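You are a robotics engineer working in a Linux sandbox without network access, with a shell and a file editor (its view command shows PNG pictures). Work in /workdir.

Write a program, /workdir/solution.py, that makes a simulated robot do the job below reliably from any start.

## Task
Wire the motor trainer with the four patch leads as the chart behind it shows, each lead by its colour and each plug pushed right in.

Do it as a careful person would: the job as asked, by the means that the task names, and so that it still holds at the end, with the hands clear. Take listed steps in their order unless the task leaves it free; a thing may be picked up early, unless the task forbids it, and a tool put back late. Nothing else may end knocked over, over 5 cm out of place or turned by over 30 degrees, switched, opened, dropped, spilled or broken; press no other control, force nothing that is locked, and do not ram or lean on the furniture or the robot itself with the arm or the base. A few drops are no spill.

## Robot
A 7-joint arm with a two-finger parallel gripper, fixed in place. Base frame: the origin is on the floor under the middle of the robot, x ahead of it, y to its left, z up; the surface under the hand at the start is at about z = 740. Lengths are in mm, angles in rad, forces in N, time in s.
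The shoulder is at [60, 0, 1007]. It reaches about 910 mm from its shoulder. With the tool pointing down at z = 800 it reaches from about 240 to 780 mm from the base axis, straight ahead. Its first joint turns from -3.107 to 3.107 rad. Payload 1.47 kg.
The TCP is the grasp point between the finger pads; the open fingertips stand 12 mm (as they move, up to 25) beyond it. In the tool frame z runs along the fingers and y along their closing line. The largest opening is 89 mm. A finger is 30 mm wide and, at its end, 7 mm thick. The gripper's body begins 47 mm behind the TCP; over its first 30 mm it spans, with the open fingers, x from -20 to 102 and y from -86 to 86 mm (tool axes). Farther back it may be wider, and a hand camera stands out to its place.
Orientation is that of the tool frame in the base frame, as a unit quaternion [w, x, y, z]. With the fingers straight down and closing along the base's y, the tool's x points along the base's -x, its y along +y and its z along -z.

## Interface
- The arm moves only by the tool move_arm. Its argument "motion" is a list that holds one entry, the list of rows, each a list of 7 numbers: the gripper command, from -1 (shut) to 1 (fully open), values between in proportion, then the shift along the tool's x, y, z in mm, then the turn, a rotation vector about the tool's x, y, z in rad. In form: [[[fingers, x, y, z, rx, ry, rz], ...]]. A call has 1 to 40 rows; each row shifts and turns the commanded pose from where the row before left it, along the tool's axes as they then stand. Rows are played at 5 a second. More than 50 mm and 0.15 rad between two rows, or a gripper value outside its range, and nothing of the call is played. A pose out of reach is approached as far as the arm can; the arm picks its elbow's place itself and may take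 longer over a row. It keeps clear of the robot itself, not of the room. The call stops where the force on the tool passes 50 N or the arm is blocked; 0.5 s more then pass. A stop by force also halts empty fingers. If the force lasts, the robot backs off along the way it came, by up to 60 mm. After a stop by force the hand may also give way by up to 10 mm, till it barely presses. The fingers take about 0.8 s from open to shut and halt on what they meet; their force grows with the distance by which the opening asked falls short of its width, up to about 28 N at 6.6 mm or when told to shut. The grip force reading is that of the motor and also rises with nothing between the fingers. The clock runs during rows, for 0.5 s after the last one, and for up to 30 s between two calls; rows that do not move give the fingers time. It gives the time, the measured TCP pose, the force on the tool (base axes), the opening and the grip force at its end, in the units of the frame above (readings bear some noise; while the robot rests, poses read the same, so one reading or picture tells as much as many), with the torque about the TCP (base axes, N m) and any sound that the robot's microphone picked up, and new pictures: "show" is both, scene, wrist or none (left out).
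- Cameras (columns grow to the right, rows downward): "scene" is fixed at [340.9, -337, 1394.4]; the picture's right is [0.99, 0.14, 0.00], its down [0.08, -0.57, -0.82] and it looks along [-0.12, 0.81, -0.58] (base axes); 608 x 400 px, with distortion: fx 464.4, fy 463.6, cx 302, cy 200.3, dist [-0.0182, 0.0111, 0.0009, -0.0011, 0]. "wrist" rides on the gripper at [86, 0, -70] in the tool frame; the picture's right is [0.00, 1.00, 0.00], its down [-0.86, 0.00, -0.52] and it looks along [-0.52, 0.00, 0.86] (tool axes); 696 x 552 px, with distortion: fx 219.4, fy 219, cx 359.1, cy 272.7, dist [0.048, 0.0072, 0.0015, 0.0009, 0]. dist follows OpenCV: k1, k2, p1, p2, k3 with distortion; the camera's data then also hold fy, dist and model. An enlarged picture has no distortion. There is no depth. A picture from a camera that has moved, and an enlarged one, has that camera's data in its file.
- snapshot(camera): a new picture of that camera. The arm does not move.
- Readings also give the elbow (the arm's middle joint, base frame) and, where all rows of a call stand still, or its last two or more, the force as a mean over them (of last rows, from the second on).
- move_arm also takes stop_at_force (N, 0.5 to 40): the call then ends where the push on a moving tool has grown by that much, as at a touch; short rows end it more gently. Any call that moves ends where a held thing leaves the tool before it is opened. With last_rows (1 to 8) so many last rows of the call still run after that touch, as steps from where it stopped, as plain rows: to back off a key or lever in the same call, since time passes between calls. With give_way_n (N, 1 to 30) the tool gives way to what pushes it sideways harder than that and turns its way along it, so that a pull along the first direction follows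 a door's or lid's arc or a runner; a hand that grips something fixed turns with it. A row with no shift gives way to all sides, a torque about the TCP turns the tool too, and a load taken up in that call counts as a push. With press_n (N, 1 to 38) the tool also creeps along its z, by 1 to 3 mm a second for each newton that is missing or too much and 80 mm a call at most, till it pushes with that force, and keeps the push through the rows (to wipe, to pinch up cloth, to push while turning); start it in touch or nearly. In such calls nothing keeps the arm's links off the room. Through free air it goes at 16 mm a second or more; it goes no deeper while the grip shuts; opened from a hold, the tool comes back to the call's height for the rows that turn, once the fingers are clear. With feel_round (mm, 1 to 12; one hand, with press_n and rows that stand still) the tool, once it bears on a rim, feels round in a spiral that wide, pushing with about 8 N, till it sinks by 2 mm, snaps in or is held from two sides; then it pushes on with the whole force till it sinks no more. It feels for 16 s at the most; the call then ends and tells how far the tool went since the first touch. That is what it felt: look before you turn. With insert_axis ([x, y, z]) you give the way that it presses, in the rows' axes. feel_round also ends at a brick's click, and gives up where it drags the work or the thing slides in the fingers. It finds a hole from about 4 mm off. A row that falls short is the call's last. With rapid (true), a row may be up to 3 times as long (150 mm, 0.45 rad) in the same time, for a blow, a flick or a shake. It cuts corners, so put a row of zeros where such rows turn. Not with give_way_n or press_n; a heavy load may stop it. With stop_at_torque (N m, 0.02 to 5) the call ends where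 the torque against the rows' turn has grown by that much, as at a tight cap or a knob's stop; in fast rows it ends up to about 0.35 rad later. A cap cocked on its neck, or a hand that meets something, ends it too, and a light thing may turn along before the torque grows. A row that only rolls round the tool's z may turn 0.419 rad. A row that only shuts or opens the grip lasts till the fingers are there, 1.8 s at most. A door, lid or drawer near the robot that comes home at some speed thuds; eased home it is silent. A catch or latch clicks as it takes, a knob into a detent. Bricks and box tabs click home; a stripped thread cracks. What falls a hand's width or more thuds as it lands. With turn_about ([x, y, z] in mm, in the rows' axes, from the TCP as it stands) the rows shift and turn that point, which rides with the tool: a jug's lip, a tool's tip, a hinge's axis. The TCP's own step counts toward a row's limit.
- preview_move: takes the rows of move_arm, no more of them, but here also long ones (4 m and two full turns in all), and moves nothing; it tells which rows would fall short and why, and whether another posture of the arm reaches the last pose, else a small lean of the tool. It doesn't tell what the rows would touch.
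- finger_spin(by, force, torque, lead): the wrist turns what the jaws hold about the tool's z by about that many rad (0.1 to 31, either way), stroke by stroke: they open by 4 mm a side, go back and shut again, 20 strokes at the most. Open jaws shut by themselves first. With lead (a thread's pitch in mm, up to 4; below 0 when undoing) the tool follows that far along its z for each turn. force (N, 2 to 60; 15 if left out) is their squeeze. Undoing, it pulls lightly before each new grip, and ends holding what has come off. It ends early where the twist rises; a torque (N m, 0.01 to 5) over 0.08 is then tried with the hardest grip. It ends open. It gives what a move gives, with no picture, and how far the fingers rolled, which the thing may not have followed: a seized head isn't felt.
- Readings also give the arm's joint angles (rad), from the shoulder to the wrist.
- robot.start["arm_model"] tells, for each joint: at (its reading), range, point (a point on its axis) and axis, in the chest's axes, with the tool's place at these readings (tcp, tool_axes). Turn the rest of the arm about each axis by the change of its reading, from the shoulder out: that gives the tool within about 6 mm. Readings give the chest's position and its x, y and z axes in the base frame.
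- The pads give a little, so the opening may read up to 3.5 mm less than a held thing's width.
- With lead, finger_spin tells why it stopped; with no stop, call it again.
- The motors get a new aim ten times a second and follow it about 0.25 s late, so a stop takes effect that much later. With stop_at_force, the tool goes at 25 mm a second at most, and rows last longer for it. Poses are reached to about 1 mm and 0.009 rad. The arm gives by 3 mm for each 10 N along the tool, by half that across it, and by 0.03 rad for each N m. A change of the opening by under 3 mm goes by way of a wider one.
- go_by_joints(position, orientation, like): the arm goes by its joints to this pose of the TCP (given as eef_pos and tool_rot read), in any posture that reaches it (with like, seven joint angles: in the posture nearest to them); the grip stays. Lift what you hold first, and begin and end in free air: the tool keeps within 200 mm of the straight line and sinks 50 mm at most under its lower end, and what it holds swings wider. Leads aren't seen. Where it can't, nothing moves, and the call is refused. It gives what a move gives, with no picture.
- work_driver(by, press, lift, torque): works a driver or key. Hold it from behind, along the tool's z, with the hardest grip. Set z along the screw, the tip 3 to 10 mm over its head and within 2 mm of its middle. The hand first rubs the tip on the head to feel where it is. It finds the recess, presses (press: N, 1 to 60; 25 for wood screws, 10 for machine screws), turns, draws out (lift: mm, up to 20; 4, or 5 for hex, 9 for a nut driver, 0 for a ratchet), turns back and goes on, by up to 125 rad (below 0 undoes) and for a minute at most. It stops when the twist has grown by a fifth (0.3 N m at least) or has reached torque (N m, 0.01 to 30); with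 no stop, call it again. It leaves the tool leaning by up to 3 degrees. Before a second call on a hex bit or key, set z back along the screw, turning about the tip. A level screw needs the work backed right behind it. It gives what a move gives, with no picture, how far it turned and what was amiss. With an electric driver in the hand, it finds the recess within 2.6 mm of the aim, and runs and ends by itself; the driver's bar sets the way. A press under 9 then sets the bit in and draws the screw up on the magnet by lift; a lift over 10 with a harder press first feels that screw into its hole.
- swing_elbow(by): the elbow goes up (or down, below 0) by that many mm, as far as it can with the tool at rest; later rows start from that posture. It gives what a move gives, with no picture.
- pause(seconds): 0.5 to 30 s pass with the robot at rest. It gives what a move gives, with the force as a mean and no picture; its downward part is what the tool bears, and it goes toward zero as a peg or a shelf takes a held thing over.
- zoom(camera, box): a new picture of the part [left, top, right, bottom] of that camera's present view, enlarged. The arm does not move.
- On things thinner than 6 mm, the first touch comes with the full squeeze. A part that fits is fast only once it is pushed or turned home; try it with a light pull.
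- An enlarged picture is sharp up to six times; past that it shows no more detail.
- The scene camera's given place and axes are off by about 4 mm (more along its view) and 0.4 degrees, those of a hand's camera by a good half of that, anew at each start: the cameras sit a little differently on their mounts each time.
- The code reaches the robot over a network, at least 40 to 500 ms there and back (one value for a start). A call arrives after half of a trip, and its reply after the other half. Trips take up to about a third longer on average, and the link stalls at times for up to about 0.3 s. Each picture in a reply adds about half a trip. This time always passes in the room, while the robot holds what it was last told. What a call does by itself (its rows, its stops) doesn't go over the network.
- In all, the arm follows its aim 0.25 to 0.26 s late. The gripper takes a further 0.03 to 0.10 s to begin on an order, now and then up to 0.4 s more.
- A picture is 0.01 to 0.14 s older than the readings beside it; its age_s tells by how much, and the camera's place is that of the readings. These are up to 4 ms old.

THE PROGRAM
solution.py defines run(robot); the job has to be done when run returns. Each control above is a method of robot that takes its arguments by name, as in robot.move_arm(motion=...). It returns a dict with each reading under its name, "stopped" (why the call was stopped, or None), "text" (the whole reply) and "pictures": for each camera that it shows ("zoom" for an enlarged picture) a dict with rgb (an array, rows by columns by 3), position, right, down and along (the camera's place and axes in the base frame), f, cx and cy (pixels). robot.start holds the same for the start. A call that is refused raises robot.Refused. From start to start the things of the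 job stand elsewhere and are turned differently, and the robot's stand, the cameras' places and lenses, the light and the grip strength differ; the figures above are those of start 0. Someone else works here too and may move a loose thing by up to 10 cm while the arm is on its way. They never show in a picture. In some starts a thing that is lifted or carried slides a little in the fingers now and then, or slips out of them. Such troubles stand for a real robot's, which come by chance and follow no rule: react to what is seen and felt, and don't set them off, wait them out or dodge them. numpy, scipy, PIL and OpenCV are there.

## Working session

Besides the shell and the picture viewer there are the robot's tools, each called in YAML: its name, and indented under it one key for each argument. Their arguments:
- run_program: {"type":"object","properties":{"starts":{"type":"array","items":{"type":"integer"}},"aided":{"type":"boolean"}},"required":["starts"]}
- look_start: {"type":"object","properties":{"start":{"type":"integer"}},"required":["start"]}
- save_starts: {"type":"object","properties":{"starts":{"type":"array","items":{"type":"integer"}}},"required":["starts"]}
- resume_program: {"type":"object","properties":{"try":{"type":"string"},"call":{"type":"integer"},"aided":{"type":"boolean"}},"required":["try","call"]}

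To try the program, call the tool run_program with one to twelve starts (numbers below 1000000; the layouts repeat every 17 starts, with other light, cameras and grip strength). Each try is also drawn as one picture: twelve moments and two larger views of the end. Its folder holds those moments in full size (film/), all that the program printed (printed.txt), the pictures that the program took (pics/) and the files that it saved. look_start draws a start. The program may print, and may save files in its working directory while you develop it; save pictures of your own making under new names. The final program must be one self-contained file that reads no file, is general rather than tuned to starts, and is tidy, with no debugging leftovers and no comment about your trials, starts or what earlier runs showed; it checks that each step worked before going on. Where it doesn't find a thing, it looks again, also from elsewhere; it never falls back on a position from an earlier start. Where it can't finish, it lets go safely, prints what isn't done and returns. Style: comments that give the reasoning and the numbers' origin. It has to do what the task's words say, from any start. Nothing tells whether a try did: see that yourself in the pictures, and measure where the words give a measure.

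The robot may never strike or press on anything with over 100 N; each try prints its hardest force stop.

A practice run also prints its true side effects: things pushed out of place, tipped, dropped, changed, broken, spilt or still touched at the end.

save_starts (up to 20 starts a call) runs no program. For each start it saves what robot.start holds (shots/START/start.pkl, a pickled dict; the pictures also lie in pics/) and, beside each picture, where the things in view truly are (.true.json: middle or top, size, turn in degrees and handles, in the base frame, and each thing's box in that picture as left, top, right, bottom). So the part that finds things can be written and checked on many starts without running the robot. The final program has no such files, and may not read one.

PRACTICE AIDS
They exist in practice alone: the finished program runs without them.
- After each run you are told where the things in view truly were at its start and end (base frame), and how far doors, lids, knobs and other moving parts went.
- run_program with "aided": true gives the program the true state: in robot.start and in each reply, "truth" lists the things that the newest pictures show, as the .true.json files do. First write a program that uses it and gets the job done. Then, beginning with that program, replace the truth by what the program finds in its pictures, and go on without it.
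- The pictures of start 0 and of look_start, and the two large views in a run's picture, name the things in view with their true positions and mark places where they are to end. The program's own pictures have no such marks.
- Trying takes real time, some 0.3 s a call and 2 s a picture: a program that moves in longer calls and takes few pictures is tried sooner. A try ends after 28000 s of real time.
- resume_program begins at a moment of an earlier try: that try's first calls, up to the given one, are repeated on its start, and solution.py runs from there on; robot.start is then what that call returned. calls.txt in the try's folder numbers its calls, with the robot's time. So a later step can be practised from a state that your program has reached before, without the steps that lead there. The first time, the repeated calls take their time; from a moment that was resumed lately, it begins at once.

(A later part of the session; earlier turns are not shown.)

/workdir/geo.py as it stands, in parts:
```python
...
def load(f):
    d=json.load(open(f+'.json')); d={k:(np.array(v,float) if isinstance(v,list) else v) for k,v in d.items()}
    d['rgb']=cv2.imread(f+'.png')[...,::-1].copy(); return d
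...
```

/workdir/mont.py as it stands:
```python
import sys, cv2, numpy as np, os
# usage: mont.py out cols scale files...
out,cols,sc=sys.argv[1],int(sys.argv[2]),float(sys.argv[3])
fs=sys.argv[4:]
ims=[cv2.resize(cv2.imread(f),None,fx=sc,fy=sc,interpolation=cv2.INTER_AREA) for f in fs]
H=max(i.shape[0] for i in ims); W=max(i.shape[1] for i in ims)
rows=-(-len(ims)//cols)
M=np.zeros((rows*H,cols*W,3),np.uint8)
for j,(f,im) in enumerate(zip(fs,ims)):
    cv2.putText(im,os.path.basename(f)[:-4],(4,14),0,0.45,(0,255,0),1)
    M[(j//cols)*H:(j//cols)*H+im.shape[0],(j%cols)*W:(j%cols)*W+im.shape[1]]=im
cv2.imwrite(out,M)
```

View /workdir/tmp/a.png

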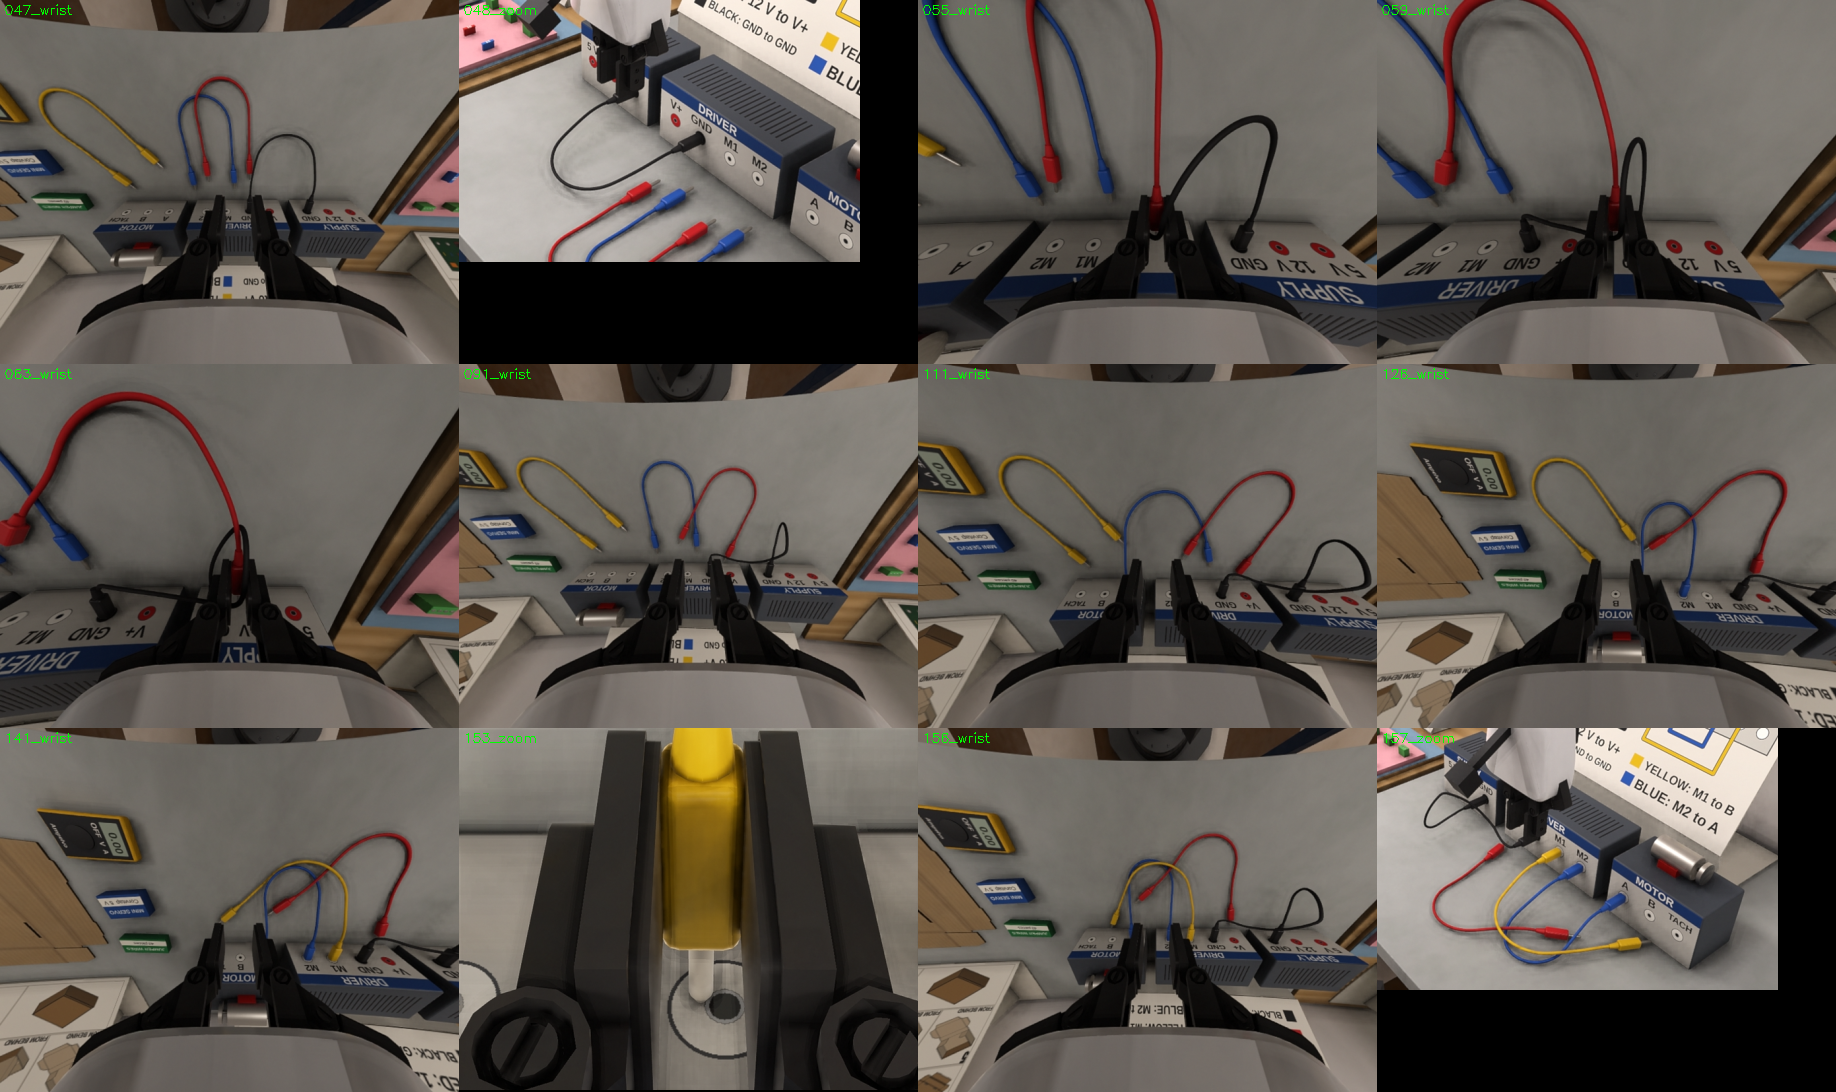

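```bash
cd /workdir; mkdir -p src; cat > src/a_base.py <<'EOF'
"""Wire the motor trainer with its four patch leads, as the chart behind it shows.

The program finds the trainer, measures its sockets and reads the chart. Then it repeats:
survey the leads in 3-D with the wrist camera, plan an order in which no lead hangs over a
plug that is still to be picked up, and move one plug. It ends when a survey shows all eight
plugs right in.

Most lengths are in the bench frame (mm): x along the trainer's face, from the supply to the
motor; y into the face, so the leads lie at y < 0; z up from the bench top. A heading is the
direction of a plug's pin, or of the hand that holds it: 0 at the face, positive to the left.
"""
from collections import namedtuple

import cv2
import numpy as np
from scipy import ndimage
from scipy.optimize import least_squares, minimize
from scipy.spatial import cKDTree
from scipy.spatial.transform import Rotation

BENCH_Z = 740.0                 # from the task's text; the wrist camera refines it

# The trainer's three boxes, measured by triangulation with the wrist camera.
BOXES = (("SUPPLY", -267, -123), ("DRIVER", -98, 98), ("MOTOR", 123, 267))
SOCKET_X = np.array([-240.0, -195, -150, -70, -25, 25, 70, 150, 195, 240])
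SOCKET_NAMES = ("5 V", "12 V", "GND", "V+", "GND", "M1", "M2", "A", "B", "TACH")
SOCKET_Z = 42.0
BOX_HEIGHT = 90.0

# A plug along its axis, from the middle of its 30 x 12 x 12 mm body, measured likewise.
PIN_TIP, BODY_HALF, SLEEVE_END, PLUG_RADIUS = 33.0, 15.0, -28.0, 6.0
COLOURS = ("red", "black", "yellow", "blue")

# The wrist camera in the tool frame, from the robot's data (columns: right, down, along).
CAMERA_AT = np.array([86.0, 0.0, -70.0])
CAMERA_AXES = np.array([[0, 1, 0], [-0.8557, 0, -0.5175], [-0.5175, 0, 0.8557]]).T
UP = np.array([0.0, 0.0, 1.0])


class Trouble(Exception):
    """A step did not work."""


def turn(heading, pitch=0.0, roll=0.0):
    """Axes whose y points along the heading, raised by pitch and rolled about itself."""
    return Rotation.from_euler("ZXY", [heading, pitch, roll]).as_matrix()


def forward(heading):
    return np.array([-np.sin(heading), np.cos(heading), 0.0])


def hand_axes(heading, lean=0.0):
    """Fingers down, camera behind them: it then sees a held plug's pin and the socket."""
    return turn(heading, lean) @ np.array([[0.0, -1, 0], [-1, 0, 0], [0, 0, -1]])


def wrap(angle):
    return (angle + np.pi) % (2 * np.pi) - np.pi


def plane_grid(origin, across, along, columns, rows):
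    """Points of a plane as an array of rows x columns x 3."""
    return (np.asarray(origin, float) + np.multiply.outer(columns, across)[None]
            + np.multiply.outer(rows, along)[:, None])


class Frame:
    """A frame given by its origin and axes in the robot's base frame."""

    def __init__(self, origin=(0, 0, 0), heading=0.0):
        self.origin, self.axes = np.array(origin, float), turn(heading)
        self.heading = heading

    def local(self, point):
        return (np.asarray(point, float) - self.origin) @ self.axes

    def base(self, point):
        return self.origin + self.axes @ point

    def moved(self, shift, angle):
        return Frame(self.base(np.asarray(shift, float)), self.heading + angle)


class View:
    """A picture with its camera's place and axes."""

    def __init__(self, picture, at, axes):
        self.picture, self.rgb, self.at, self.axes = picture, picture["rgb"], at, axes
        self.lens = np.array([[picture["f"], 0, picture["cx"]],
                              [0, picture.get("fy", picture["f"]), picture["cy"]], [0, 0, 1]])
        self.dist = np.array(picture.get("dist", np.zeros(5)), float)

    @classmethod
    def as_given(cls, picture, frame):
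        axes = np.stack([picture[k] for k in ("right", "down", "along")], 1)
        axes = Rotation.from_matrix(frame.axes.T @ axes).as_matrix()
        return cls(picture, frame.local(picture["position"]), axes)

    def project(self, points):
        seen = (np.asarray(points, float) - self.at) @ self.axes
        depth = np.maximum(seen[..., 2], 1.0)
        x, y = (np.clip(seen[..., i] / depth, -5, 5) for i in (0, 1))
        k1, k2, p1, p2, k3 = self.dist
        r2 = x * x + y * y
        gain = 1 + r2 * (k1 + r2 * (k2 + r2 * k3))
        bent = np.stack([x * gain + 2 * p1 * x * y + p2 * (r2 + 2 * x * x),
                         y * gain + p1 * (r2 + 2 * y * y) + 2 * p2 * x * y], -1)
        return bent * np.diag(self.lens)[:2] + self.lens[:2, 2]

    def rays(self, pixels):
        pixels = np.asarray(pixels, float)
        flat = cv2.undistortPointsIter(pixels.reshape(-1, 1, 2), self.lens, self.dist, None, None,
                                       (cv2.TERM_CRITERIA_COUNT, 20, 0))[:, 0]
        rays = np.c_[flat, np.ones(len(flat))] @ self.axes.T
        rays /= np.linalg.norm(rays, axis=1, keepdims=True)
        return rays.reshape(pixels.shape[:-1] + (3,))

    def shows(self, points):
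        pixels = self.project(points)
        return ((pixels >= 0) & (pixels <= np.array(self.rgb.shape[1::-1]) - 1)).all(-1)

    def sample(self, image, grid, outside=0):
        """What an image of this view's size shows at a grid of points."""
        return cv2.remap(image, self.project(grid).astype(np.float32), None, cv2.INTER_LINEAR,
                         borderValue=outside)


EOF
cat > src/b_trainer.py <<'EOF'
# ---------------------------------------------------------------- the trainer and the chart

FACE_GREY, HEADER_BLUE, INK = (165, 160, 155), (25, 50, 110), (25, 25, 25)


def ring_colour(socket):
    if SOCKET_NAMES[socket] == "GND":
        return INK
    return (150, 24, 24) if "V" in SOCKET_NAMES[socket] else (198, 193, 188)


def face_drawing():
    """The three front faces, 540 x 90 mm at 4 px/mm."""
    image = np.full((360, 2160, 3), (45, 47, 52), np.uint8)

    def pixel(x, z):
        return int(round(4 * (x + 270))), int(round(4 * (BOX_HEIGHT - z)))

    def write(words, x, z, colour):
        scale = 1.6 if words == "TACH" else 2.0
        (width, height), _ = cv2.getTextSize(words, 0, scale, 8)
        column, row = pixel(x, z)
        cv2.putText(image, words, (column - width // 2 + 4, row + height // 2 - 2), 0, scale,
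                    colour, 8)

    for name, left, right in BOXES:
        cv2.rectangle(image, pixel(left, 0), pixel(right, 72), FACE_GREY, -1)
        cv2.rectangle(image, pixel(left, 72), pixel(right, BOX_HEIGHT), HEADER_BLUE, -1)
        write(name, (left + right) / 2, 81, FACE_GREY)
    for socket, x in enumerate(SOCKET_X):
        cv2.circle(image, pixel(x, SOCKET_Z), 36, ring_colour(socket), -1)
        cv2.circle(image, pixel(x, SOCKET_Z), 36, INK, 2)
        cv2.circle(image, pixel(x, SOCKET_Z), 10, INK, -1)
        write(SOCKET_NAMES[socket], x, 60, INK)
    return image


def tones(rgb):
    """Log brightness and two log colour ratios: gain and colour cast only add constants."""
    log = np.log(rgb.astype(np.float32) + 8)
    return np.stack([log.mean(-1), 1.5 * (log[..., 0] - log[..., 1]),
                     1.5 * (log[..., 2] - log[..., 1])], -1)


def find_board(view, pattern, step, row_places, headings, xs, ys):
    """Where a flat pattern that stands on the bench matches the view best.

    The pattern's columns are `step` mm apart, as are the xs, and its rows lie at row_places
    (y, z). Returns the correlation, the pattern's middle and its heading.
    """
    pattern = tones(pattern)
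    pattern -= pattern.mean((0, 1))
    pattern /= np.linalg.norm(pattern)
    image = tones(cv2.GaussianBlur(view.rgb, (0, 0), 0.8))
    outside = tuple(map(float, image.mean((0, 1))))
    rows, width = pattern.shape[:2]

    def window_sums(values):
        total = np.cumsum(values, 1, dtype=float)
        total = np.concatenate([0 * total[:, :1], total], 1)
        return total[:, width:] - total[:, :-width]

    best = (-1.0, None, None)
    for heading in headings:
        axes = turn(heading)
        grid = plane_grid((0, 0, 0), axes[:, 0], axes[:, 1], xs, ys)
        product = total = squares = 0
        for (y, z), row in zip(row_places, pattern):
            seen = view.sample(image, grid + axes @ [0, y, z], outside)
            product = product + cv2.matchTemplate(seen, row[None], cv2.TM_CCORR)
            total, squares = total + seen, squares + seen * seen
        spread = (window_sums(squares) - window_sums(total) ** 2 / (rows * width)).sum(-1)
        score = product / np.sqrt(np.maximum(spread, 10))
        score[ys < view.at @ axes[:, 1] + 50] = 0        # seen edge-on or from behind
        i, j = np.unravel_index(score.argmax(), score.shape)
        if score[i, j] > best[0]:
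            best = (score[i, j], axes @ [xs[j] + step * (width - 1) / 2, ys[i], 0], heading)
    return best


def find_trainer(view):
    """The bench frame to about a centimetre, from a view in the base frame, or None."""
    rows = [(0, BENCH_Z + BOX_HEIGHT - 4.5 - 9 * i) for i in range(10)]

    def search(step, headings, xs, ys):
        pattern = cv2.resize(face_drawing(), (540 // step, 10), interpolation=cv2.INTER_AREA)
        return find_board(view, pattern, step, rows, headings, np.arange(*xs, step), ys)

    # First coarsely, over all that faces the robot within its reach, then finely.
    _, middle, heading = search(10, np.radians(np.arange(-210, 31, 2.0)), (-700, 700),
                                np.arange(300, 900, 6))
    x, y, _ = middle @ turn(heading)
    score, middle, heading = search(4, heading + np.radians(np.arange(-3, 3.1, 0.5)),
                                    (x - 340, x + 340), np.arange(y - 30, y + 30, 2))
    # The trainer correlates at about 0.8, the rest of the room at about 0.3.
    return Frame(middle + BENCH_Z * UP, heading) if score > 0.55 else None


def find_rings(view, reach):
    """(socket, pixel) for each socket ring seen clearly within `reach` mm of its place."""
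    span = np.arange(-48, 49) / 4
    radius = np.hypot(*np.meshgrid(span, span))
    wide = np.arange(-48 - 4 * reach, 49 + 4 * reach) / 4
    found = []
    for socket, x in enumerate(SOCKET_X):
        grid = plane_grid((x, 0, SOCKET_Z), (1, 0, 0), UP, wide, wide)
        if not view.shows(grid[::len(wide) - 1, ::len(wide) - 1]).all():
            continue
        ring = np.full(radius.shape + (3,), FACE_GREY, np.float32)
        for limit, colour in ((9, 40), (8.4, ring_colour(socket)), (3.2, 120), (2.5, 15)):
            ring[radius < limit] = colour
        score = cv2.matchTemplate(view.sample(view.rgb.astype(np.float32), grid),
                                  cv2.GaussianBlur(ring, (0, 0), 2), cv2.TM_CCOEFF_NORMED)
        i, j = np.unravel_index(score.argmax(), score.shape)
        # A ring in plain view correlates at 0.85 or more, a half hidden one at about 0.5.
        if score[i, j] < 0.75 or not (0 < i < 8 * reach and 0 < j < 8 * reach):
            continue
        dz, dx = (0.5 * (a - c) / (a - 2 * b + c)
                  for a, b, c in (score[i - 1:i + 2, j], score[i, j - 1:j + 2]))
        found.append((socket, view.project(grid[i + 48, j + 48] + [dx / 4, 0, dz / 4])))
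    return found


EOF
cat > src/e_arm.py <<'EOF'
# ---------------------------------------------------------------- the arm

class Arm:
    """The robot's calls and readings, in the bench frame."""

    def __init__(self, robot):
        self.robot, self.reading = robot, robot.start
        self.frame = Frame()
        self.gap = 89.0                          # the opening last asked for
        self.mount_error = np.zeros(6)           # of the wrist camera: shift, rotation vector

    @property
    def at(self):
        return self.frame.local(self.reading["eef_pos"])

    @property
    def axes(self):
        in_base = Rotation.from_quat(np.roll(self.reading["tool_rot"], -1)).as_matrix()
        return self.frame.axes.T @ in_base

    @property
    def force(self):
        return np.array(self.reading.get("mean force", self.reading["contact_force"])) @ self.frame.axes

    @property
    def shoulder(self):
        return self.frame.local((60, 0, 1007))

    def bearing(self, point):
        """The heading from the shoulder to a point."""
        x, y = np.asarray(point)[:2] - self.shoulder[:2]
        return np.arctan2(-x, y)

    def play(self, steps, **options):
        """Play rows of (shift, turn) in the tool's axes; tells whether they all ran."""
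        rows = [[self.gap / 44.5 - 1] + [float(v) for v in step] for step in steps]
        for first in range(0, len(rows), 40):
            self.reading = self.robot.move_arm(motion=[rows[first:first + 40]], **options)
            if self.reading["stopped"]:
                return False
        return True

    def move(self, point, axes=None, step=40.0, **options):
        """Go straight to a pose, by at most `step` mm a row; tells whether nothing stopped it."""
        now = self.axes
        shift = np.asarray(point, float) - self.at
        swing = np.zeros(3) if axes is None else Rotation.from_matrix(now.T @ axes).as_rotvec()
        count = int(max(np.linalg.norm(shift) / step, np.linalg.norm(swing) / 0.12)) + 1
        steps = []
        for _ in range(count):
            steps.append(np.r_[shift @ now, swing] / count)
            now = now @ Rotation.from_rotvec(swing / count).as_matrix()
        # The still row lets the arm settle, as a picture is up to 0.14 s older than its pose.
        return self.play(steps + [np.zeros(6)], **options)

    def grip(self, gap):
        self.gap = gap
        self.play([np.zeros(6)] * 2)
        return self.reading["finger_gap"]

    def wrist_view(self, picture, tcp, frame=None, mount_error=None):
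        """A wrist picture, placed by the TCP's reading and the camera's calibrated mount."""
        frame = frame or self.frame
        error = self.mount_error if mount_error is None else mount_error
        tool = View.as_given(picture, frame).axes @ CAMERA_AXES.T
        return View(picture, frame.local(tcp) + tool @ (CAMERA_AT + error[:3]),
                    tool @ Rotation.from_rotvec(error[3:]).as_matrix() @ CAMERA_AXES)

    def unwind(self, side):
        """Take the plain elbow-up posture, with the last joint wound to this side (1 or -1).

        With the camera toward the robot, the last joint is half a turn from its zero, and can
        get there from either end of its range. From the negative end the hand can turn freely
        to the right, from the positive end to the left. The change is made high over the
        bench, where the camera can swing round.
        """
        point = np.array([self.shoulder[0] / 2, -150, 230])
        bearing = self.bearing(point)
        now = np.sign(self.reading["joint angles"][6])
        self.move(point, hand_axes(bearing + 0.3 * now))
        axes = self.frame.axes @ hand_axes(bearing + 0.3 * side)
        azimuth = wrap(self.frame.heading + bearing + np.pi / 2)
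        self.reading = self.robot.go_by_joints(
            position=self.frame.base(point).tolist(),
            orientation=np.roll(Rotation.from_matrix(axes).as_quat(), 1).tolist(),
            like=[float(azimuth), 0.0, 0.0, 2.0, 0.0, 1.1, side * (np.pi - 0.3)])


EOF
cat > src/collect.py <<'EOF'
import pickle, time
def run(robot):
    arm=Arm(robot); t=time.time()
    arm.frame=find_trainer(View.as_given(robot.start['pictures']['scene'],Frame()))
    print(arm.frame.origin,np.degrees(arm.frame.heading),time.time()-t)
    out=[]
    def shot(p,h,lean=0):
        ok=arm.move(p,hand_axes(h,lean),show='wrist'); out.append(arm.reading)
        e=np.linalg.norm(arm.at-p); r=np.linalg.norm(Rotation.from_matrix(arm.axes.T@hand_axes(h,lean)).as_rotvec())
        if not ok or e>4 or r>0.02: print(p,ok,e,r,arm.reading['text'])
    arm.gap=0
    arm.unwind(-1)
    p=np.array([0,-90,300.]); shot(p,min(0,arm.bearing(p)-0.2),0.7)
    for x,y in ((-190,-185),(0,-185),(200,-185),(200,-50),(0,-50),(-190,-50)):
        p=np.array([x,y,190.]); shot(p,min(0,arm.bearing(p)))
    shot(np.array([-190,-70,125.]),-0.6,0.0)
    shot(np.array([-130,-70,125.]),0,0.4)
    shot(np.array([90,-70,125.]),-0.5,0.4)
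    arm.move([90,-120,190],hand_axes(-0.5))
    arm.unwind(1); print(arm.reading['joint angles'])
    arm.move([-150,-100,150],hand_axes(arm.bearing([-150,-100])+0.2))
    print(robot.preview_move(motion=[[[-1,0,0,0,0,0,0.1]]*12])['text'][:400])
    pickle.dump((arm.frame.origin,arm.frame.heading,out),open('data.pkl','wb'))
EOF
cat src/a_base.py src/b_trainer.py src/e_arm.py src/collect.py > solution.py
python3 - <<'EOF'
from solution import *
for i in (0,2,7,15):
    d=pickle.load(open(f'shots/{i}/start.pkl','rb')); t=time.time()
    for cam in ('scene','wrist'):
        f=find_trainer(View.as_given(d['pictures'][cam],Frame())); print(i,cam,f and (f.origin,np.degrees(f.heading)),time.time()-t)
EOF
```

```text
0 scene (array([351.58240634, 470.48359329, 740.        ]), np.float64(-44.5)) 3.3569517135620117
0 wrist (array([355.67471094, 478.71129086, 740.        ]), np.float64(-45.0)) 6.6387412548065186
2 scene (array([436.79566041, 542.80249728, 740.        ]), np.float64(-45.5)) 3.2457971572875977
2 wrist (array([424.97117549, 548.00775542, 740.        ]), np.float64(-45.0)) 6.503410816192627
7 scene (array([410.23664321, 555.85150586, 740.        ]), np.float64(-44.5)) 3.1458346843719482
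7 wrist (array([425.46251631, 542.78784733, 740.        ]), np.float64(-44.0)) 6.4177515506744385
15 scene (array([383.95898218, 444.77016537, 740.        ]), np.float64(-45.0)) 3.249472141265869
15 wrist (array([390.65398427, 441.37791582, 740.        ]), np.float64(-45.5)) 6.539267539978027
```

run_program:
  starts: [1,3,11,16]
  aided: true

```text
start 1: the program ran to its end; ended at 41 s after 17 calls; force stops 0; side effects: none; picture: runs/006_start1/film.png
truly, at the start (base frame, mm): red patch lead middle [253.0, 418.0, 744.0]; red patch plug middle [288.0, 516.0, 746.0], turned -45.0 degrees; red patch plug middle [356.0, 466.0, 746.0], turned -43.0 degrees; black patch lead middle [175.0, 464.0, 745.0]; black patch plug middle [166.0, 578.0, 746.0], turned -20.0 degrees; black patch plug middle [248.0, 541.0, 746.0], turned -18.0 degrees; yellow patch lead middle [311.0, 233.0, 743.0]; yellow patch plug middle [361.0, 332.0, 746.0], turned -51.0 degrees; yellow patch plug middle [418.0, 262.0, 746.0], turned -51.0 degrees; blue patch lead middle [252.0, 335.0, 744.0]; blue patch plug middle [283.0, 442.0, 746.0], turned -39.0 degrees; blue patch plug middle [350.0, 382.0, 746.0], turned -41.0 degrees; processor module middle [23.0, 670.0, 761.0], turned -45.0 degrees; blue fuse middle [98.0, 694.0, 762.0], turned -45.0 degrees; encoder knob middle [-26.0, 719.0, 768.0], turned -45.0 degrees; red fuse middle [61.0, 731.0, 762.0], turned -45.0 degrees
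truly, at the end (base frame, mm): red patch lead middle [253.0, 418.0, 744.0]; red patch plug middle [288.0, 516.0, 746.0], turned -45.0 degrees; red patch plug middle [356.0, 466.0, 746.0], turned -43.0 degrees; black patch lead middle [175.0, 464.0, 745.0]; black patch plug middle [166.0, 578.0, 746.0], turned -20.0 degrees; black patch plug middle [248.0, 541.0, 746.0], turned -18.0 degrees; yellow patch lead middle [311.0, 233.0, 743.0]; yellow patch plug middle [361.0, 332.0, 746.0], turned -51.0 degrees; yellow patch plug middle [418.0, 262.0, 746.0], turned -51.0 degrees; blue patch lead middle [252.0, 335.0, 744.0]; blue patch plug middle [283.0, 442.0, 746.0], turned -39.0 degrees; blue patch plug middle [350.0, 382.0, 746.0], turned -41.0 degrees; blue fuse middle [98.0, 694.0, 762.0], turned -45.0 degrees; terminal plug middle [148.0, 743.0, 765.0], turned -45.0 degrees; processor module middle [23.0, 670.0, 761.0], turned -45.0 degrees; red fuse middle [61.0, 731.0, 762.0], turned -45.0 degrees
truly, parts that move: brown kit box inner wall turns from 90 (shut) to 0 (open) degrees: -0 at the start, -0 to -0 on the way, -0 at the end
[417.90010768 478.71129086 740.        ] -45.0 6.396721839904785
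[-190.  -50.  190.] True 173.9014468896554 0.01069474138778897 t: 22.9
eef_pos: [370.2, 453.8, 931.9]
tool_rot: [0.005, -0.381, 0.924, -0.001]
contact_force: [-0.1, 0.6, 0.3]
torque: [0.0, -0.01, -0.01]
finger_gap: 0.1
grasp_force: 18.9
joint angles: [3.058, -0.937, -1.632, 1.709, -0.956, 1.438, -2.36]
elbow: [299.3, 35.0, 1178.6]
out of reach, approached as far as the arm can: row 1 (row 1: joint 1 at its end (1 is at the shoulder); short by 21.0 mm and 0.0 rad)
joints allow a turn about the tool's z of: [5.411, -0.698]
chest position: [0.1, 0.1, 1007.1]
chest axes: [[1.0, 0.0, 0.0], [0.0, 1.0, 0.0], [0.0, 0.0, 1.0]]
[-190.  -70.  125.] True 186.2341254419938 0.5879919409623262 t: 24.1
eef_pos: [369.8, 455.4, 932.5]
tool_rot: [0.006, -0.377, 0.926, 0.0]
contact_force: [-0.1, 0.4, -0.5]
torque: [-0.01, -0.01, -0.01]
finger_gap: 0.1
grasp_force: 18.8
joint angles: [3.061, -0.974, -1.604, 1.702, -0.991, 1.468, -2.334]
elbow: [309.0, 35.9, 1172.4]
out of reach, approached as far as the arm can: row 1 (row 1: joint 1 at its end (1 is at the shoulder); short by 36.0 mm and 0.105 rad)
joints allow a turn about the tool's z of: [5.411, -0.698]
chest position: [0.1, 0.1, 1007.1]
chest axes: [[1.0, 0.0, 0.0], [0.0, 1.0, 0.0], [0.0, 0.0, 1.0]]
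[-130.  -70.  125.] True 55.63775460092584 0.15865693808334755 t: 25.6
eef_pos: [316.5, 494.6, 893.1]
tool_rot: [0.111, -0.375, 0.919, 0.047]
contact_force: [0.8, 0.0, 0.1]
torque: [0.02, 0.01, 0.01]
finger_gap: 0.1
grasp_force: 19.1
joint angles: [3.058, -0.995, -1.604, 1.958, -1.258, 1.216, -2.053]
elbow: [309.5, 30.8, 1164.1]
out of reach, approached as far as the arm can: row 3 (row 3: joint 1 at its end (1 is at the shoulder); short by 22.0 mm and 0.052 rad)
joints allow a turn about the tool's z of: [5.061, -0.873]
chest position: [0.1, 0.1, 1007.1]
chest axes: [[1.0, 0.0001, 0.0], [-0.0001, 1.0, 0.0], [0.0, 0.0, 1.0]]
[0.929, -0.087, -0.044, 2.129, -0.005, 1.096, 2.847]
would fall short: row 8, 9, 10, 11, 12 (row 8: the arm would meet the robot's body; short by 0.0 mm and 0.052 rad; another posture of the arm reaches the last pose)

start 3: the program ran to its end; ended at 45 s after 17 calls; force stops 0; side effects: none; picture: runs/006_start3/film.png
truly, at the start (base frame, mm): red patch lead middle [389.0, 161.0, 743.0]; red patch plug middle [490.0, 205.0, 746.0], turned -91.0 degrees; red patch plug middle [489.0, 115.0, 746.0], turned -91.0 degrees; black patch lead middle [343.0, 384.0, 743.0]; black patch plug middle [453.0, 371.0, 746.0], turned -121.0 degrees; black patch plug middle [407.0, 294.0, 746.0], turned -121.0 degrees; yellow patch lead middle [237.0, 12.0, 741.0]; yellow patch plug middle [346.0, 32.0, 746.0], turned -104.0 degrees; yellow patch plug middle [324.0, -55.0, 746.0], turned -104.0 degrees; blue patch lead middle [379.0, -69.0, 743.0]; blue patch plug middle [448.0, 12.0, 746.0], turned -67.0 degrees; blue patch plug middle [483.0, -71.0, 746.0], turned -67.0 degrees; servo carton middle [438.0, -302.0, 750.0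], turned -86.0 degrees; pocket multimeter middle [338.0, -302.0, 748.0], turned -2.0 degrees; jumper wire carton middle [533.0, -302.0, 748.0], turned -93.0 degrees; brown kit box inner wall middle [443.0, -408.0, 741.0], turned to -0.0 degrees (shut 90.0, open 0.0)
truly, at the end (base frame, mm): red patch lead middle [389.0, 161.0, 743.0]; red patch plug middle [490.0, 205.0, 746.0], turned -91.0 degrees; red patch plug middle [489.0, 115.0, 746.0], turned -91.0 degrees; black patch lead middle [343.0, 384.0, 743.0]; black patch plug middle [453.0, 371.0, 746.0], turned -121.0 degrees; black patch plug middle [407.0, 294.0, 746.0], turned -121.0 degrees; yellow patch lead middle [237.0, 12.0, 741.0]; yellow patch plug middle [346.0, 32.0, 746.0], turned -104.0 degrees; yellow patch plug middle [324.0, -55.0, 746.0], turned -104.0 degrees; blue patch lead middle [379.0, -69.0, 743.0]; blue patch plug middle [448.0, 12.0, 746.0], turned -67.0 degrees; blue patch plug middle [483.0, -71.0, 746.0], turned -67.0 degrees; blue fuse middle [460.0, 471.0, 762.0], turned -90.0 degrees; terminal plug middle [530.0, 471.0, 765.0], turned -90.0 degrees; processor module middle [390.0, 507.0, 761.0], turned -90.0 degrees; red fuse middle [460.0, 524.0, 762.0], turned -90.0 degrees
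truly, parts that move: brown kit box inner wall turns from 90 (shut) to 0 (open) degrees: -0 at the start, -0 to -0 on the way, -0 at the end
[542.  79. 740.] -90.0 6.746978521347046
[-0.365, -0.517, 0.424, 2.473, 0.222, 1.152, 2.639]
would fall short: row 11, 12 (row 11: joint 7 at its end (1 is at the shoulder); short by 0.0 mm and 0.07 rad; another posture of the arm reaches the last pose)

start 11: the program ran to its end; ended at 36 s after 17 calls; force stops 0; side effects: none; picture: runs/006_start11/film.png
truly, at the start (base frame, mm): red patch lead middle [297.0, 368.0, 743.0]; red patch plug middle [375.0, 453.0, 746.0], turned -73.0 degrees; red patch plug middle [401.0, 367.0, 746.0], turned -73.0 degrees; black patch lead middle [187.0, 337.0, 743.0]; black patch plug middle [266.0, 414.0, 746.0], turned -70.0 degrees; black patch plug middle [297.0, 330.0, 746.0], turned -70.0 degrees; yellow patch lead middle [480.0, 136.0, 743.0]; yellow patch plug middle [531.0, 234.0, 746.0], turned -49.0 degrees; yellow patch plug middle [586.0, 165.0, 746.0], turned -50.0 degrees; blue patch lead middle [486.0, 156.0, 744.0]; blue patch plug middle [482.0, 262.0, 746.0], turned -28.0 degrees; blue patch plug middle [580.0, 229.0, 746.0], turned -30.0 degrees; wiring chart middle [645.0, 553.0, 915.0], turned -45.0 degrees
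truly, at the end (base frame, mm): red patch lead middle [297.0, 368.0, 743.0]; red patch plug middle [375.0, 453.0, 746.0], turned -73.0 degrees; red patch plug middle [401.0, 367.0, 746.0], turned -73.0 degrees; black patch lead middle [187.0, 337.0, 743.0]; black patch plug middle [266.0, 414.0, 746.0], turned -70.0 degrees; black patch plug middle [297.0, 330.0, 746.0], turned -70.0 degrees; yellow patch lead middle [480.0, 136.0, 743.0]; yellow patch plug middle [531.0, 234.0, 746.0], turned -49.0 degrees; yellow patch plug middle [586.0, 165.0, 746.0], turned -50.0 degrees; blue patch lead middle [486.0, 156.0, 744.0]; blue patch plug middle [482.0, 262.0, 746.0], turned -28.0 degrees; blue patch plug middle [580.0, 229.0, 746.0], turned -30.0 degrees; blue fuse middle [169.0, 623.0, 762.0], turned -45.0 degrees; terminal plug middle [218.0, 673.0, 765.0], turned -45.0 degrees; processor module middle [94.0, 599.0, 761.0], turned -45.0 degrees; red fuse middle [131.0, 660.0, 762.0], turned -45.0 degrees
truly, parts that move: brown kit box inner wall turns from 90 (shut) to 0 (open) degrees: -0 at the start, -0 to -0 on the way, -0 at the end
[492.85342649 417.90010768 740.        ] -45.0 6.953459978103638
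[-190.  -50.  190.] True 93.3825279508554 0.009324790780512855 t: 19.6
eef_pos: [389.6, 451.3, 931.3]
tool_rot: [0.0, -0.379, 0.926, 0.002]
contact_force: [-0.2, -0.6, -0.3]
torque: [-0.01, -0.03, 0.0]
finger_gap: 0.0
grasp_force: 18.8
joint angles: [3.06, -1.009, -1.604, 1.656, -1.011, 1.494, -2.375]
elbow: [311.2, 31.9, 1161.8]
out of reach, approached as far as the arm can: row 3 (row 3: joint 1 at its end (1 is at the shoulder); short by 18.0 mm and 0.0 rad)
joints allow a turn about the tool's z of: [5.411, -0.698]
chest position: [-0.1, 0.0, 1007.1]
chest axes: [[1.0, 0.0, 0.0], [0.0, 1.0, 0.0], [0.0, 0.0, 1.0]]
[-190.  -70.  125.] True 106.01697657302667 0.5296020498211936 t: 20.5
eef_pos: [381.9, 454.4, 924.9]
tool_rot: [0.0, -0.35, 0.937, 0.003]
contact_force: [0.0, 0.9, 0.1]
torque: [0.0, 0.03, 0.0]
finger_gap: 0.0
grasp_force: 18.5
joint angles: [3.065, -1.025, -1.599, 1.674, -1.028, 1.489, -2.29]
elbow: [315.9, 33.6, 1158.7]
out of reach, approached as far as the arm can: row 1 (row 1: joint 1 at its end (1 is at the shoulder); short by 12.0 mm and 0.052 rad)
joints allow a turn about the tool's z of: [5.236, -0.698]
chest position: [-0.1, 0.0, 1007.1]
chest axes: [[1.0, 0.0, 0.0], [0.0, 1.0, 0.0], [0.0, 0.0, 1.0]]
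[0.939, -0.059, -0.161, 2.1, -0.012, 1.101, 2.85]
would fall short: row 9, 10, 11, 12 (row 9: the arm would meet the robot's body; short by 0.0 mm and 0.07 rad; another posture of the arm reaches the last pose)

start 16: the program ran to its end; ended at 40 s after 17 calls; force stops 0; side effects: none; picture: runs/006_start16/film.png
truly, at the start (base frame, mm): red patch lead middle [364.0, 268.0, 746.0]; red patch plug middle [474.0, 295.0, 746.0], turned -97.0 degrees; red patch plug middle [453.0, 206.0, 746.0], turned -102.0 degrees; black patch lead middle [347.0, 261.0, 743.0]; black patch plug middle [429.0, 342.0, 746.0], turned -67.0 degrees; black patch plug middle [453.0, 255.0, 746.0], turned -67.0 degrees; yellow patch lead middle [365.0, -161.0, 743.0]; yellow patch plug middle [457.0, -99.0, 746.0], turned -80.0 degrees; yellow patch plug middle [472.0, -187.0, 746.0], turned -80.0 degrees; blue patch lead middle [323.0, 97.0, 743.0]; blue patch plug middle [429.0, 131.0, 746.0], turned -96.0 degrees; blue patch plug middle [419.0, 42.0, 746.0], turned -96.0 degrees; blue fuse middle [460.0, 471.0, 762.0], turned -90.0 degrees; terminal plug middle [530.0, 471.0, 765.0], turned -90.0 degrees; processor module middle [390.0, 508.0, 761.0], turned -90.0 degrees; red fuse middle [460.0, 524.0, 762.0], turned -90.0 degrees
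truly, at the end (base frame, mm): red patch lead middle [364.0, 268.0, 746.0]; red patch plug middle [474.0, 295.0, 746.0], turned -97.0 degrees; red patch plug middle [453.0, 206.0, 746.0], turned -102.0 degrees; black patch lead middle [347.0, 261.0, 743.0]; black patch plug middle [429.0, 342.0, 746.0], turned -67.0 degrees; black patch plug middle [453.0, 255.0, 746.0], turned -67.0 degrees; yellow patch lead middle [365.0, -161.0, 743.0]; yellow patch plug middle [457.0, -99.0, 746.0], turned -80.0 degrees; yellow patch plug middle [472.0, -187.0, 746.0], turned -80.0 degrees; blue patch lead middle [323.0, 97.0, 743.0]; blue patch plug middle [429.0, 131.0, 746.0], turned -96.0 degrees; blue patch plug middle [419.0, 42.0, 746.0], turned -96.0 degrees; blue fuse middle [460.0, 471.0, 762.0], turned -90.0 degrees; terminal plug middle [530.0, 471.0, 765.0], turned -90.0 degrees; processor module middle [390.0, 508.0, 761.0], turned -90.0 degrees; red fuse middle [460.0, 524.0, 762.0], turned -90.0 degrees
truly, parts that move: brown kit box inner wall turns from 90 (shut) to 0 (open) degrees: -0 at the start, -0 to -0 on the way, -0 at the end
[546.  99. 740.] -90.0 6.7067060470581055
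[-0.353, -0.497, 0.44, 2.456, 0.222, 1.15, 2.641]
would fall short: row 11, 12 (row 11: joint 7 at its end (1 is at the shoulder); short by 1.0 mm and 0.087 rad; another posture of the arm reaches the last pose)
```

```bash
cd /workdir; ls runs/*
```

```text
runs/003_start0:
calls.txt
film
film.png
pics
printed.txt
solution.py

runs/004_start0:
calls.txt
film
film.png
pics
printed.txt
solution.py

runs/005_start0:
calls.txt
film
film.png
pics
printed.txt
solution.py

runs/006_start1:
calls.txt
data.pkl
film
film.png
pics
printed.txt
solution.py

runs/006_start11:
calls.txt
data.pkl
film
film.png
pics
printed.txt
solution.py

runs/006_start16:
calls.txt
data.pkl
film
film.png
pics
printed.txt
solution.py

runs/006_start3:
calls.txt
data.pkl
film
film.png
pics
printed.txt
solution.py
```

```bash
cd /workdir; python3 - <<'EOF'
import pickle,cv2,numpy as np
for s in (1,3):
    o,h,out=pickle.load(open(f'runs/006_start{s}/data.pkl','rb'))
    for r in out: print(r['eef_pos'],r['joint angles'],r['elbow'])
print([k for k in pickle.load(open(f'runs/006_start1/data.pkl','rb'))[2][6]])
EOF
grep ^E runs/005_start0/printed.txt | sed 's/.*\] \[\(.*,.*,.*,.*,.*,.*,[^]]*\)\] .*/\1/' | awk 'NR%7==0' | cut -c1-70; cd runs/006_start3/pics; python3 /workdir/mont.py /workdir/tmp/a.png 4 0.66 0*_wrist.png
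```

```text
[354.0, 414.9, 1041.7] [0.829, -0.304, 0.134, 2.431, -0.291, 0.335, -2.683] [29.5, -20.0, 1301.4]
[152.7, 481.2, 928.0] [1.038, 0.119, 0.356, 2.021, -0.052, 1.016, -2.505] [86.6, 80.0, 1291.5]
[289.7, 349.7, 930.1] [0.822, -0.129, 0.162, 2.293, 0.028, 0.974, -2.962] [62.5, 16.7, 1305.1]
[427.0, 205.9, 929.5] [1.164, -0.147, -0.635, 2.281, -0.101, 0.981, -3.067] [88.4, -12.9, 1302.2]
[524.8, 301.4, 928.2] [2.779, -0.623, -1.963, 1.723, -0.607, 1.218, -2.738] [253.2, -20.6, 1231.3]
[381.2, 442.2, 931.3] [3.063, -0.71, -1.82, 1.74, -0.724, 1.281, -2.517] [261.6, 35.4, 1219.3]
[370.2, 453.8, 931.9] [3.058, -0.937, -1.632, 1.709, -0.956, 1.438, -2.36] [299.3, 35.0, 1178.6]
[369.8, 455.4, 932.5] [3.061, -0.974, -1.604, 1.702, -0.991, 1.468, -2.334] [309.0, 35.9, 1172.4]
[316.5, 494.6, 893.1] [3.058, -0.995, -1.604, 1.958, -1.258, 1.216, -2.053] [309.5, 30.8, 1164.1]
[431.8, 366.1, 864.4] [2.632, -0.911, -1.609, 2.208, -1.463, 1.089, -1.672] [289.2, -68.3, 1184.3]
[451.0, 79.1, 1039.4] [0.478, -0.742, -0.225, 2.714, -0.641, 0.555, -2.438] [-77.8, -84.3, 1254.6]
[356.9, 270.4, 932.2] [0.862, -0.188, -0.12, 2.349, -0.026, 0.977, -2.386] [61.7, -6.1, 1304.4]
[356.3, 77.2, 928.1] [0.634, -0.562, -0.353, 2.639, -0.215, 1.047, -2.705] [-18.8, -85.6, 1282.4]
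[357.1, -119.9, 929.5] [0.316, -0.599, -0.644, 2.59, -0.393, 1.08, -2.8] [-54.4, -74.2, 1271.9]
[492.4, -120.3, 929.8] [1.019, -0.087, -1.271, 2.18, -0.096, 0.993, -3.061] [97.5, -35.0, 1299.4]
[489.7, 77.1, 931.0] [1.147, -0.119, -0.942, 2.224, -0.12, 0.99, -2.869] [95.0, -20.1, 1302.4]
[491.8, 270.6, 931.7] [1.316, 0.234, -0.813, 1.941, 0.199, 1.049, -2.724] [123.7, 90.3, 1284.4]
[474.6, 268.8, 864.5] [1.36, 0.3, -0.826, 2.087, 0.29, 0.867, -2.175] [121.7, 111.5, 1278.0]
[471.6, 208.9, 864.8] [1.445, -0.049, -0.967, 2.513, -0.665, 0.363, -2.08] [104.1, 8.7, 1301.3]
[472.5, -11.4, 865.2] [1.082, -0.368, -1.098, 2.623, -1.073, 0.574, -1.792] [61.6, -92.7, 1290.4]
['stopped', 'text', 't', 'eef_pos', 'tool_rot', 'contact_force', 'torque', 'finger_gap', 'grasp_force', 'joint angles', 'elbow', 'out of reach, approached as far as the arm can', "joints allow a turn about the tool's z of", 'chest position', 'chest axes', 'truth', 'pictures']
0.855, 0.379, 0.243, 2.009, -0.131, 0.768, -2.754
0.848, 0.469, 0.239, 1.934, -0.157, 0.752, -2.749
0.897, 0.061, 0.407, 2.178, -0.033, 0.904, -2.601
0.806, 0.621, 0.565, 1.772, -0.419, 0.869, -2.363
0.534, 0.433, 0.571, 2.204, -0.403, 0.609, -2.58
0.771, 0.513, 0.607, 1.887, -0.384, 0.862, -2.349
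0.885, 0.728, 0.55, 1.618, -0.447, 0.969, -2.297
0.595, 0.422, 0.653, 1.997, -0.344, 0.869, -2.473
0.374, -0.138, 0.351, 2.384, 0.058, 0.888, 3.037
-1.499, -0.586, 2.18, 2.065, 0.658, 0.831, 2.642
-1.148, -0.684, 2.161, 2.112, 0.82, 0.798, 2.543
-1.265, -0.7, 2.005, 1.92, 0.745, 1.028, 2.761
-1.154, -0.656, 2.035, 2.016, 0.735, 0.939, 2.843
-1.361, -1.019, 1.845, 2.112, 1.182, 1.086, 2.985
-1.415, -0.92, 1.881, 1.976, 1.021, 1.091, 2.351
```

View /workdir/tmp/a.png

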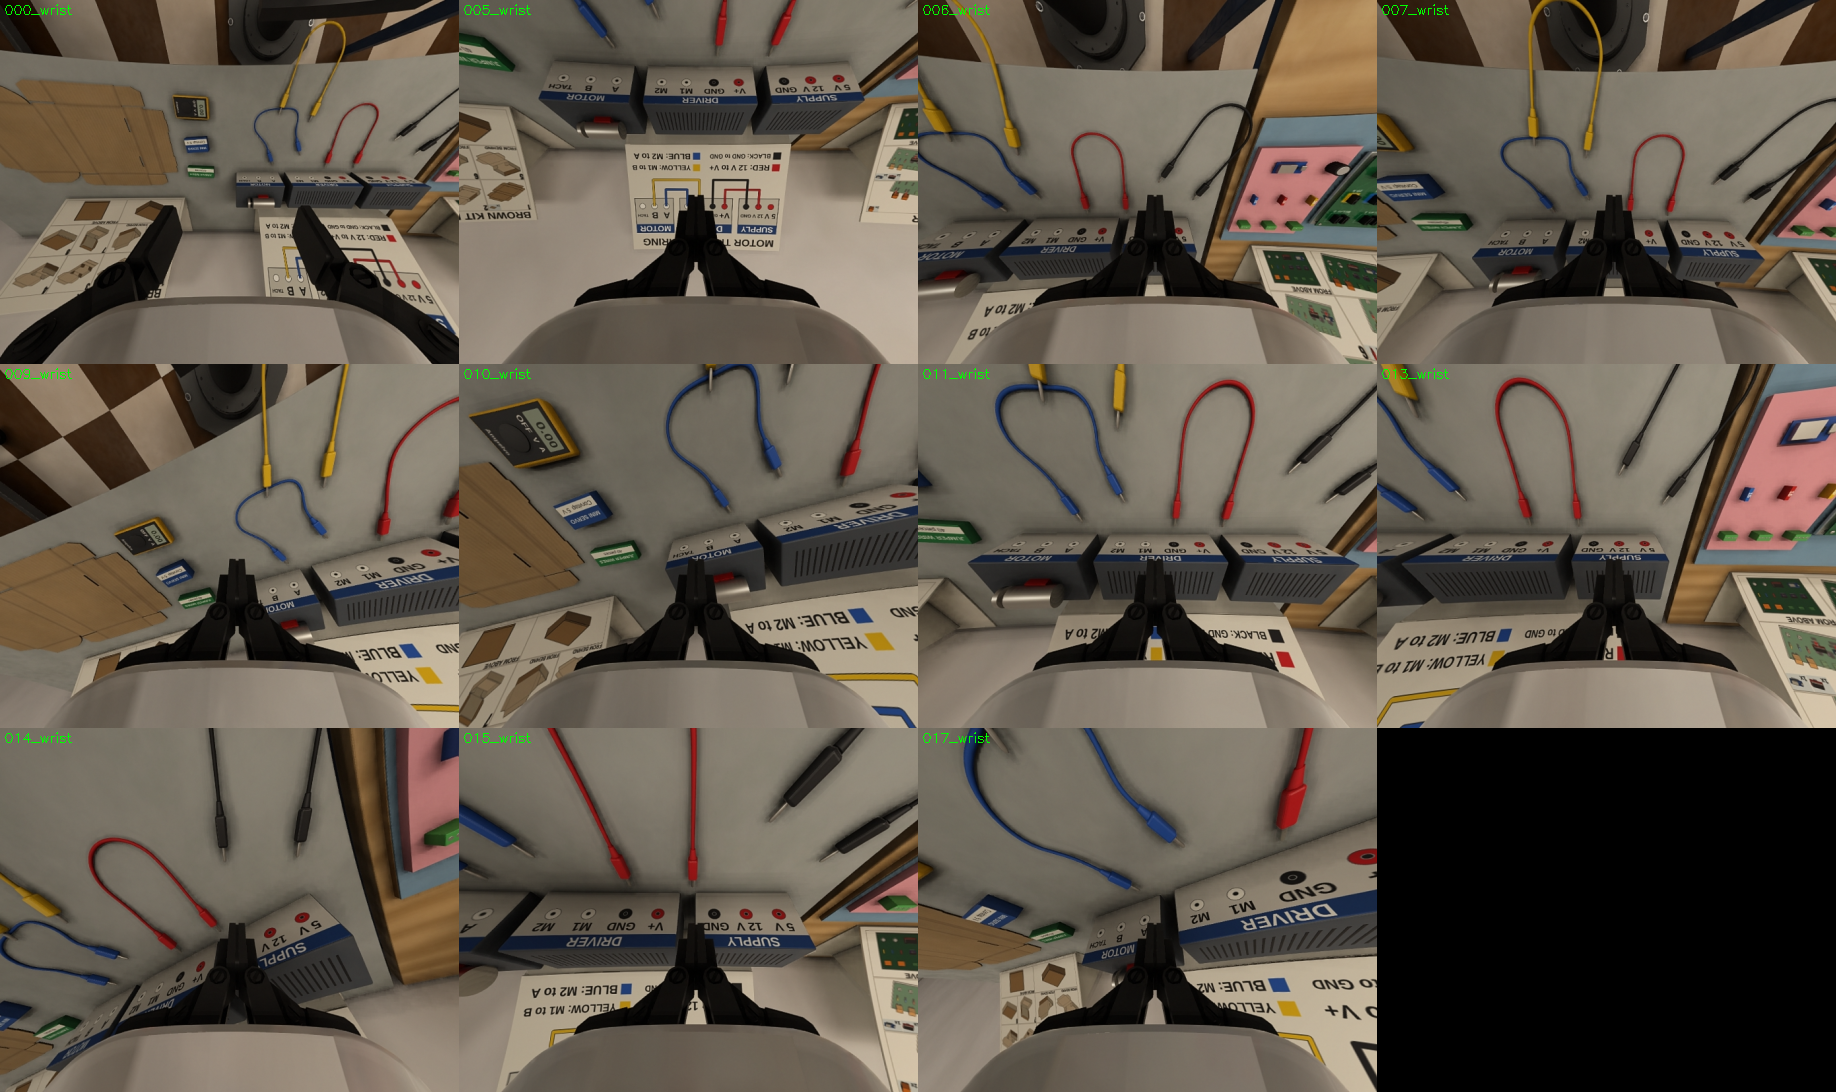

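```bash
cd /workdir; python3 - <<'EOF'
s=open('src/e_arm.py').read()
s=s.replace("[self.shoulder[0] / 2, -150, 230]","[self.shoulder[0] / 2, -90, 230]")
s=s.replace("like=[float(azimuth), 0.0, 0.0, 2.0, 0.0, 1.1, side * (np.pi - 0.3)])","like=[float(azimuth + 1.3 * side), 0.6, -1.3 * side, 1.9, 0.6 * side, 1.2, 2.5 * side])")
open('src/e_arm.py','w').write(s)
s=open('src/collect.py').read()
s=s.replace("p=np.array([0,-90,300.]); shot(p,min(0,arm.bearing(p)-0.2),0.7)","print(arm.reading['joint angles']); p=np.array([0,-10,330.]); shot(p,0,0.8)")
s=s.replace("print(p,ok,e,r,arm.reading['text'])","print(p,ok,round(e),round(r,2),arm.reading['joint angles'],arm.reading.get('out of reach, approached as far as the arm can'))")
s=s[:s.index("    arm.move([90,-120,190]")]+s[s.index("    pickle.dump"):]
open('src/collect.py','w').write(s)
EOF
cat src/a_base.py src/b_trainer.py src/e_arm.py src/collect.py > solution.py
```

```text
(no output)
```

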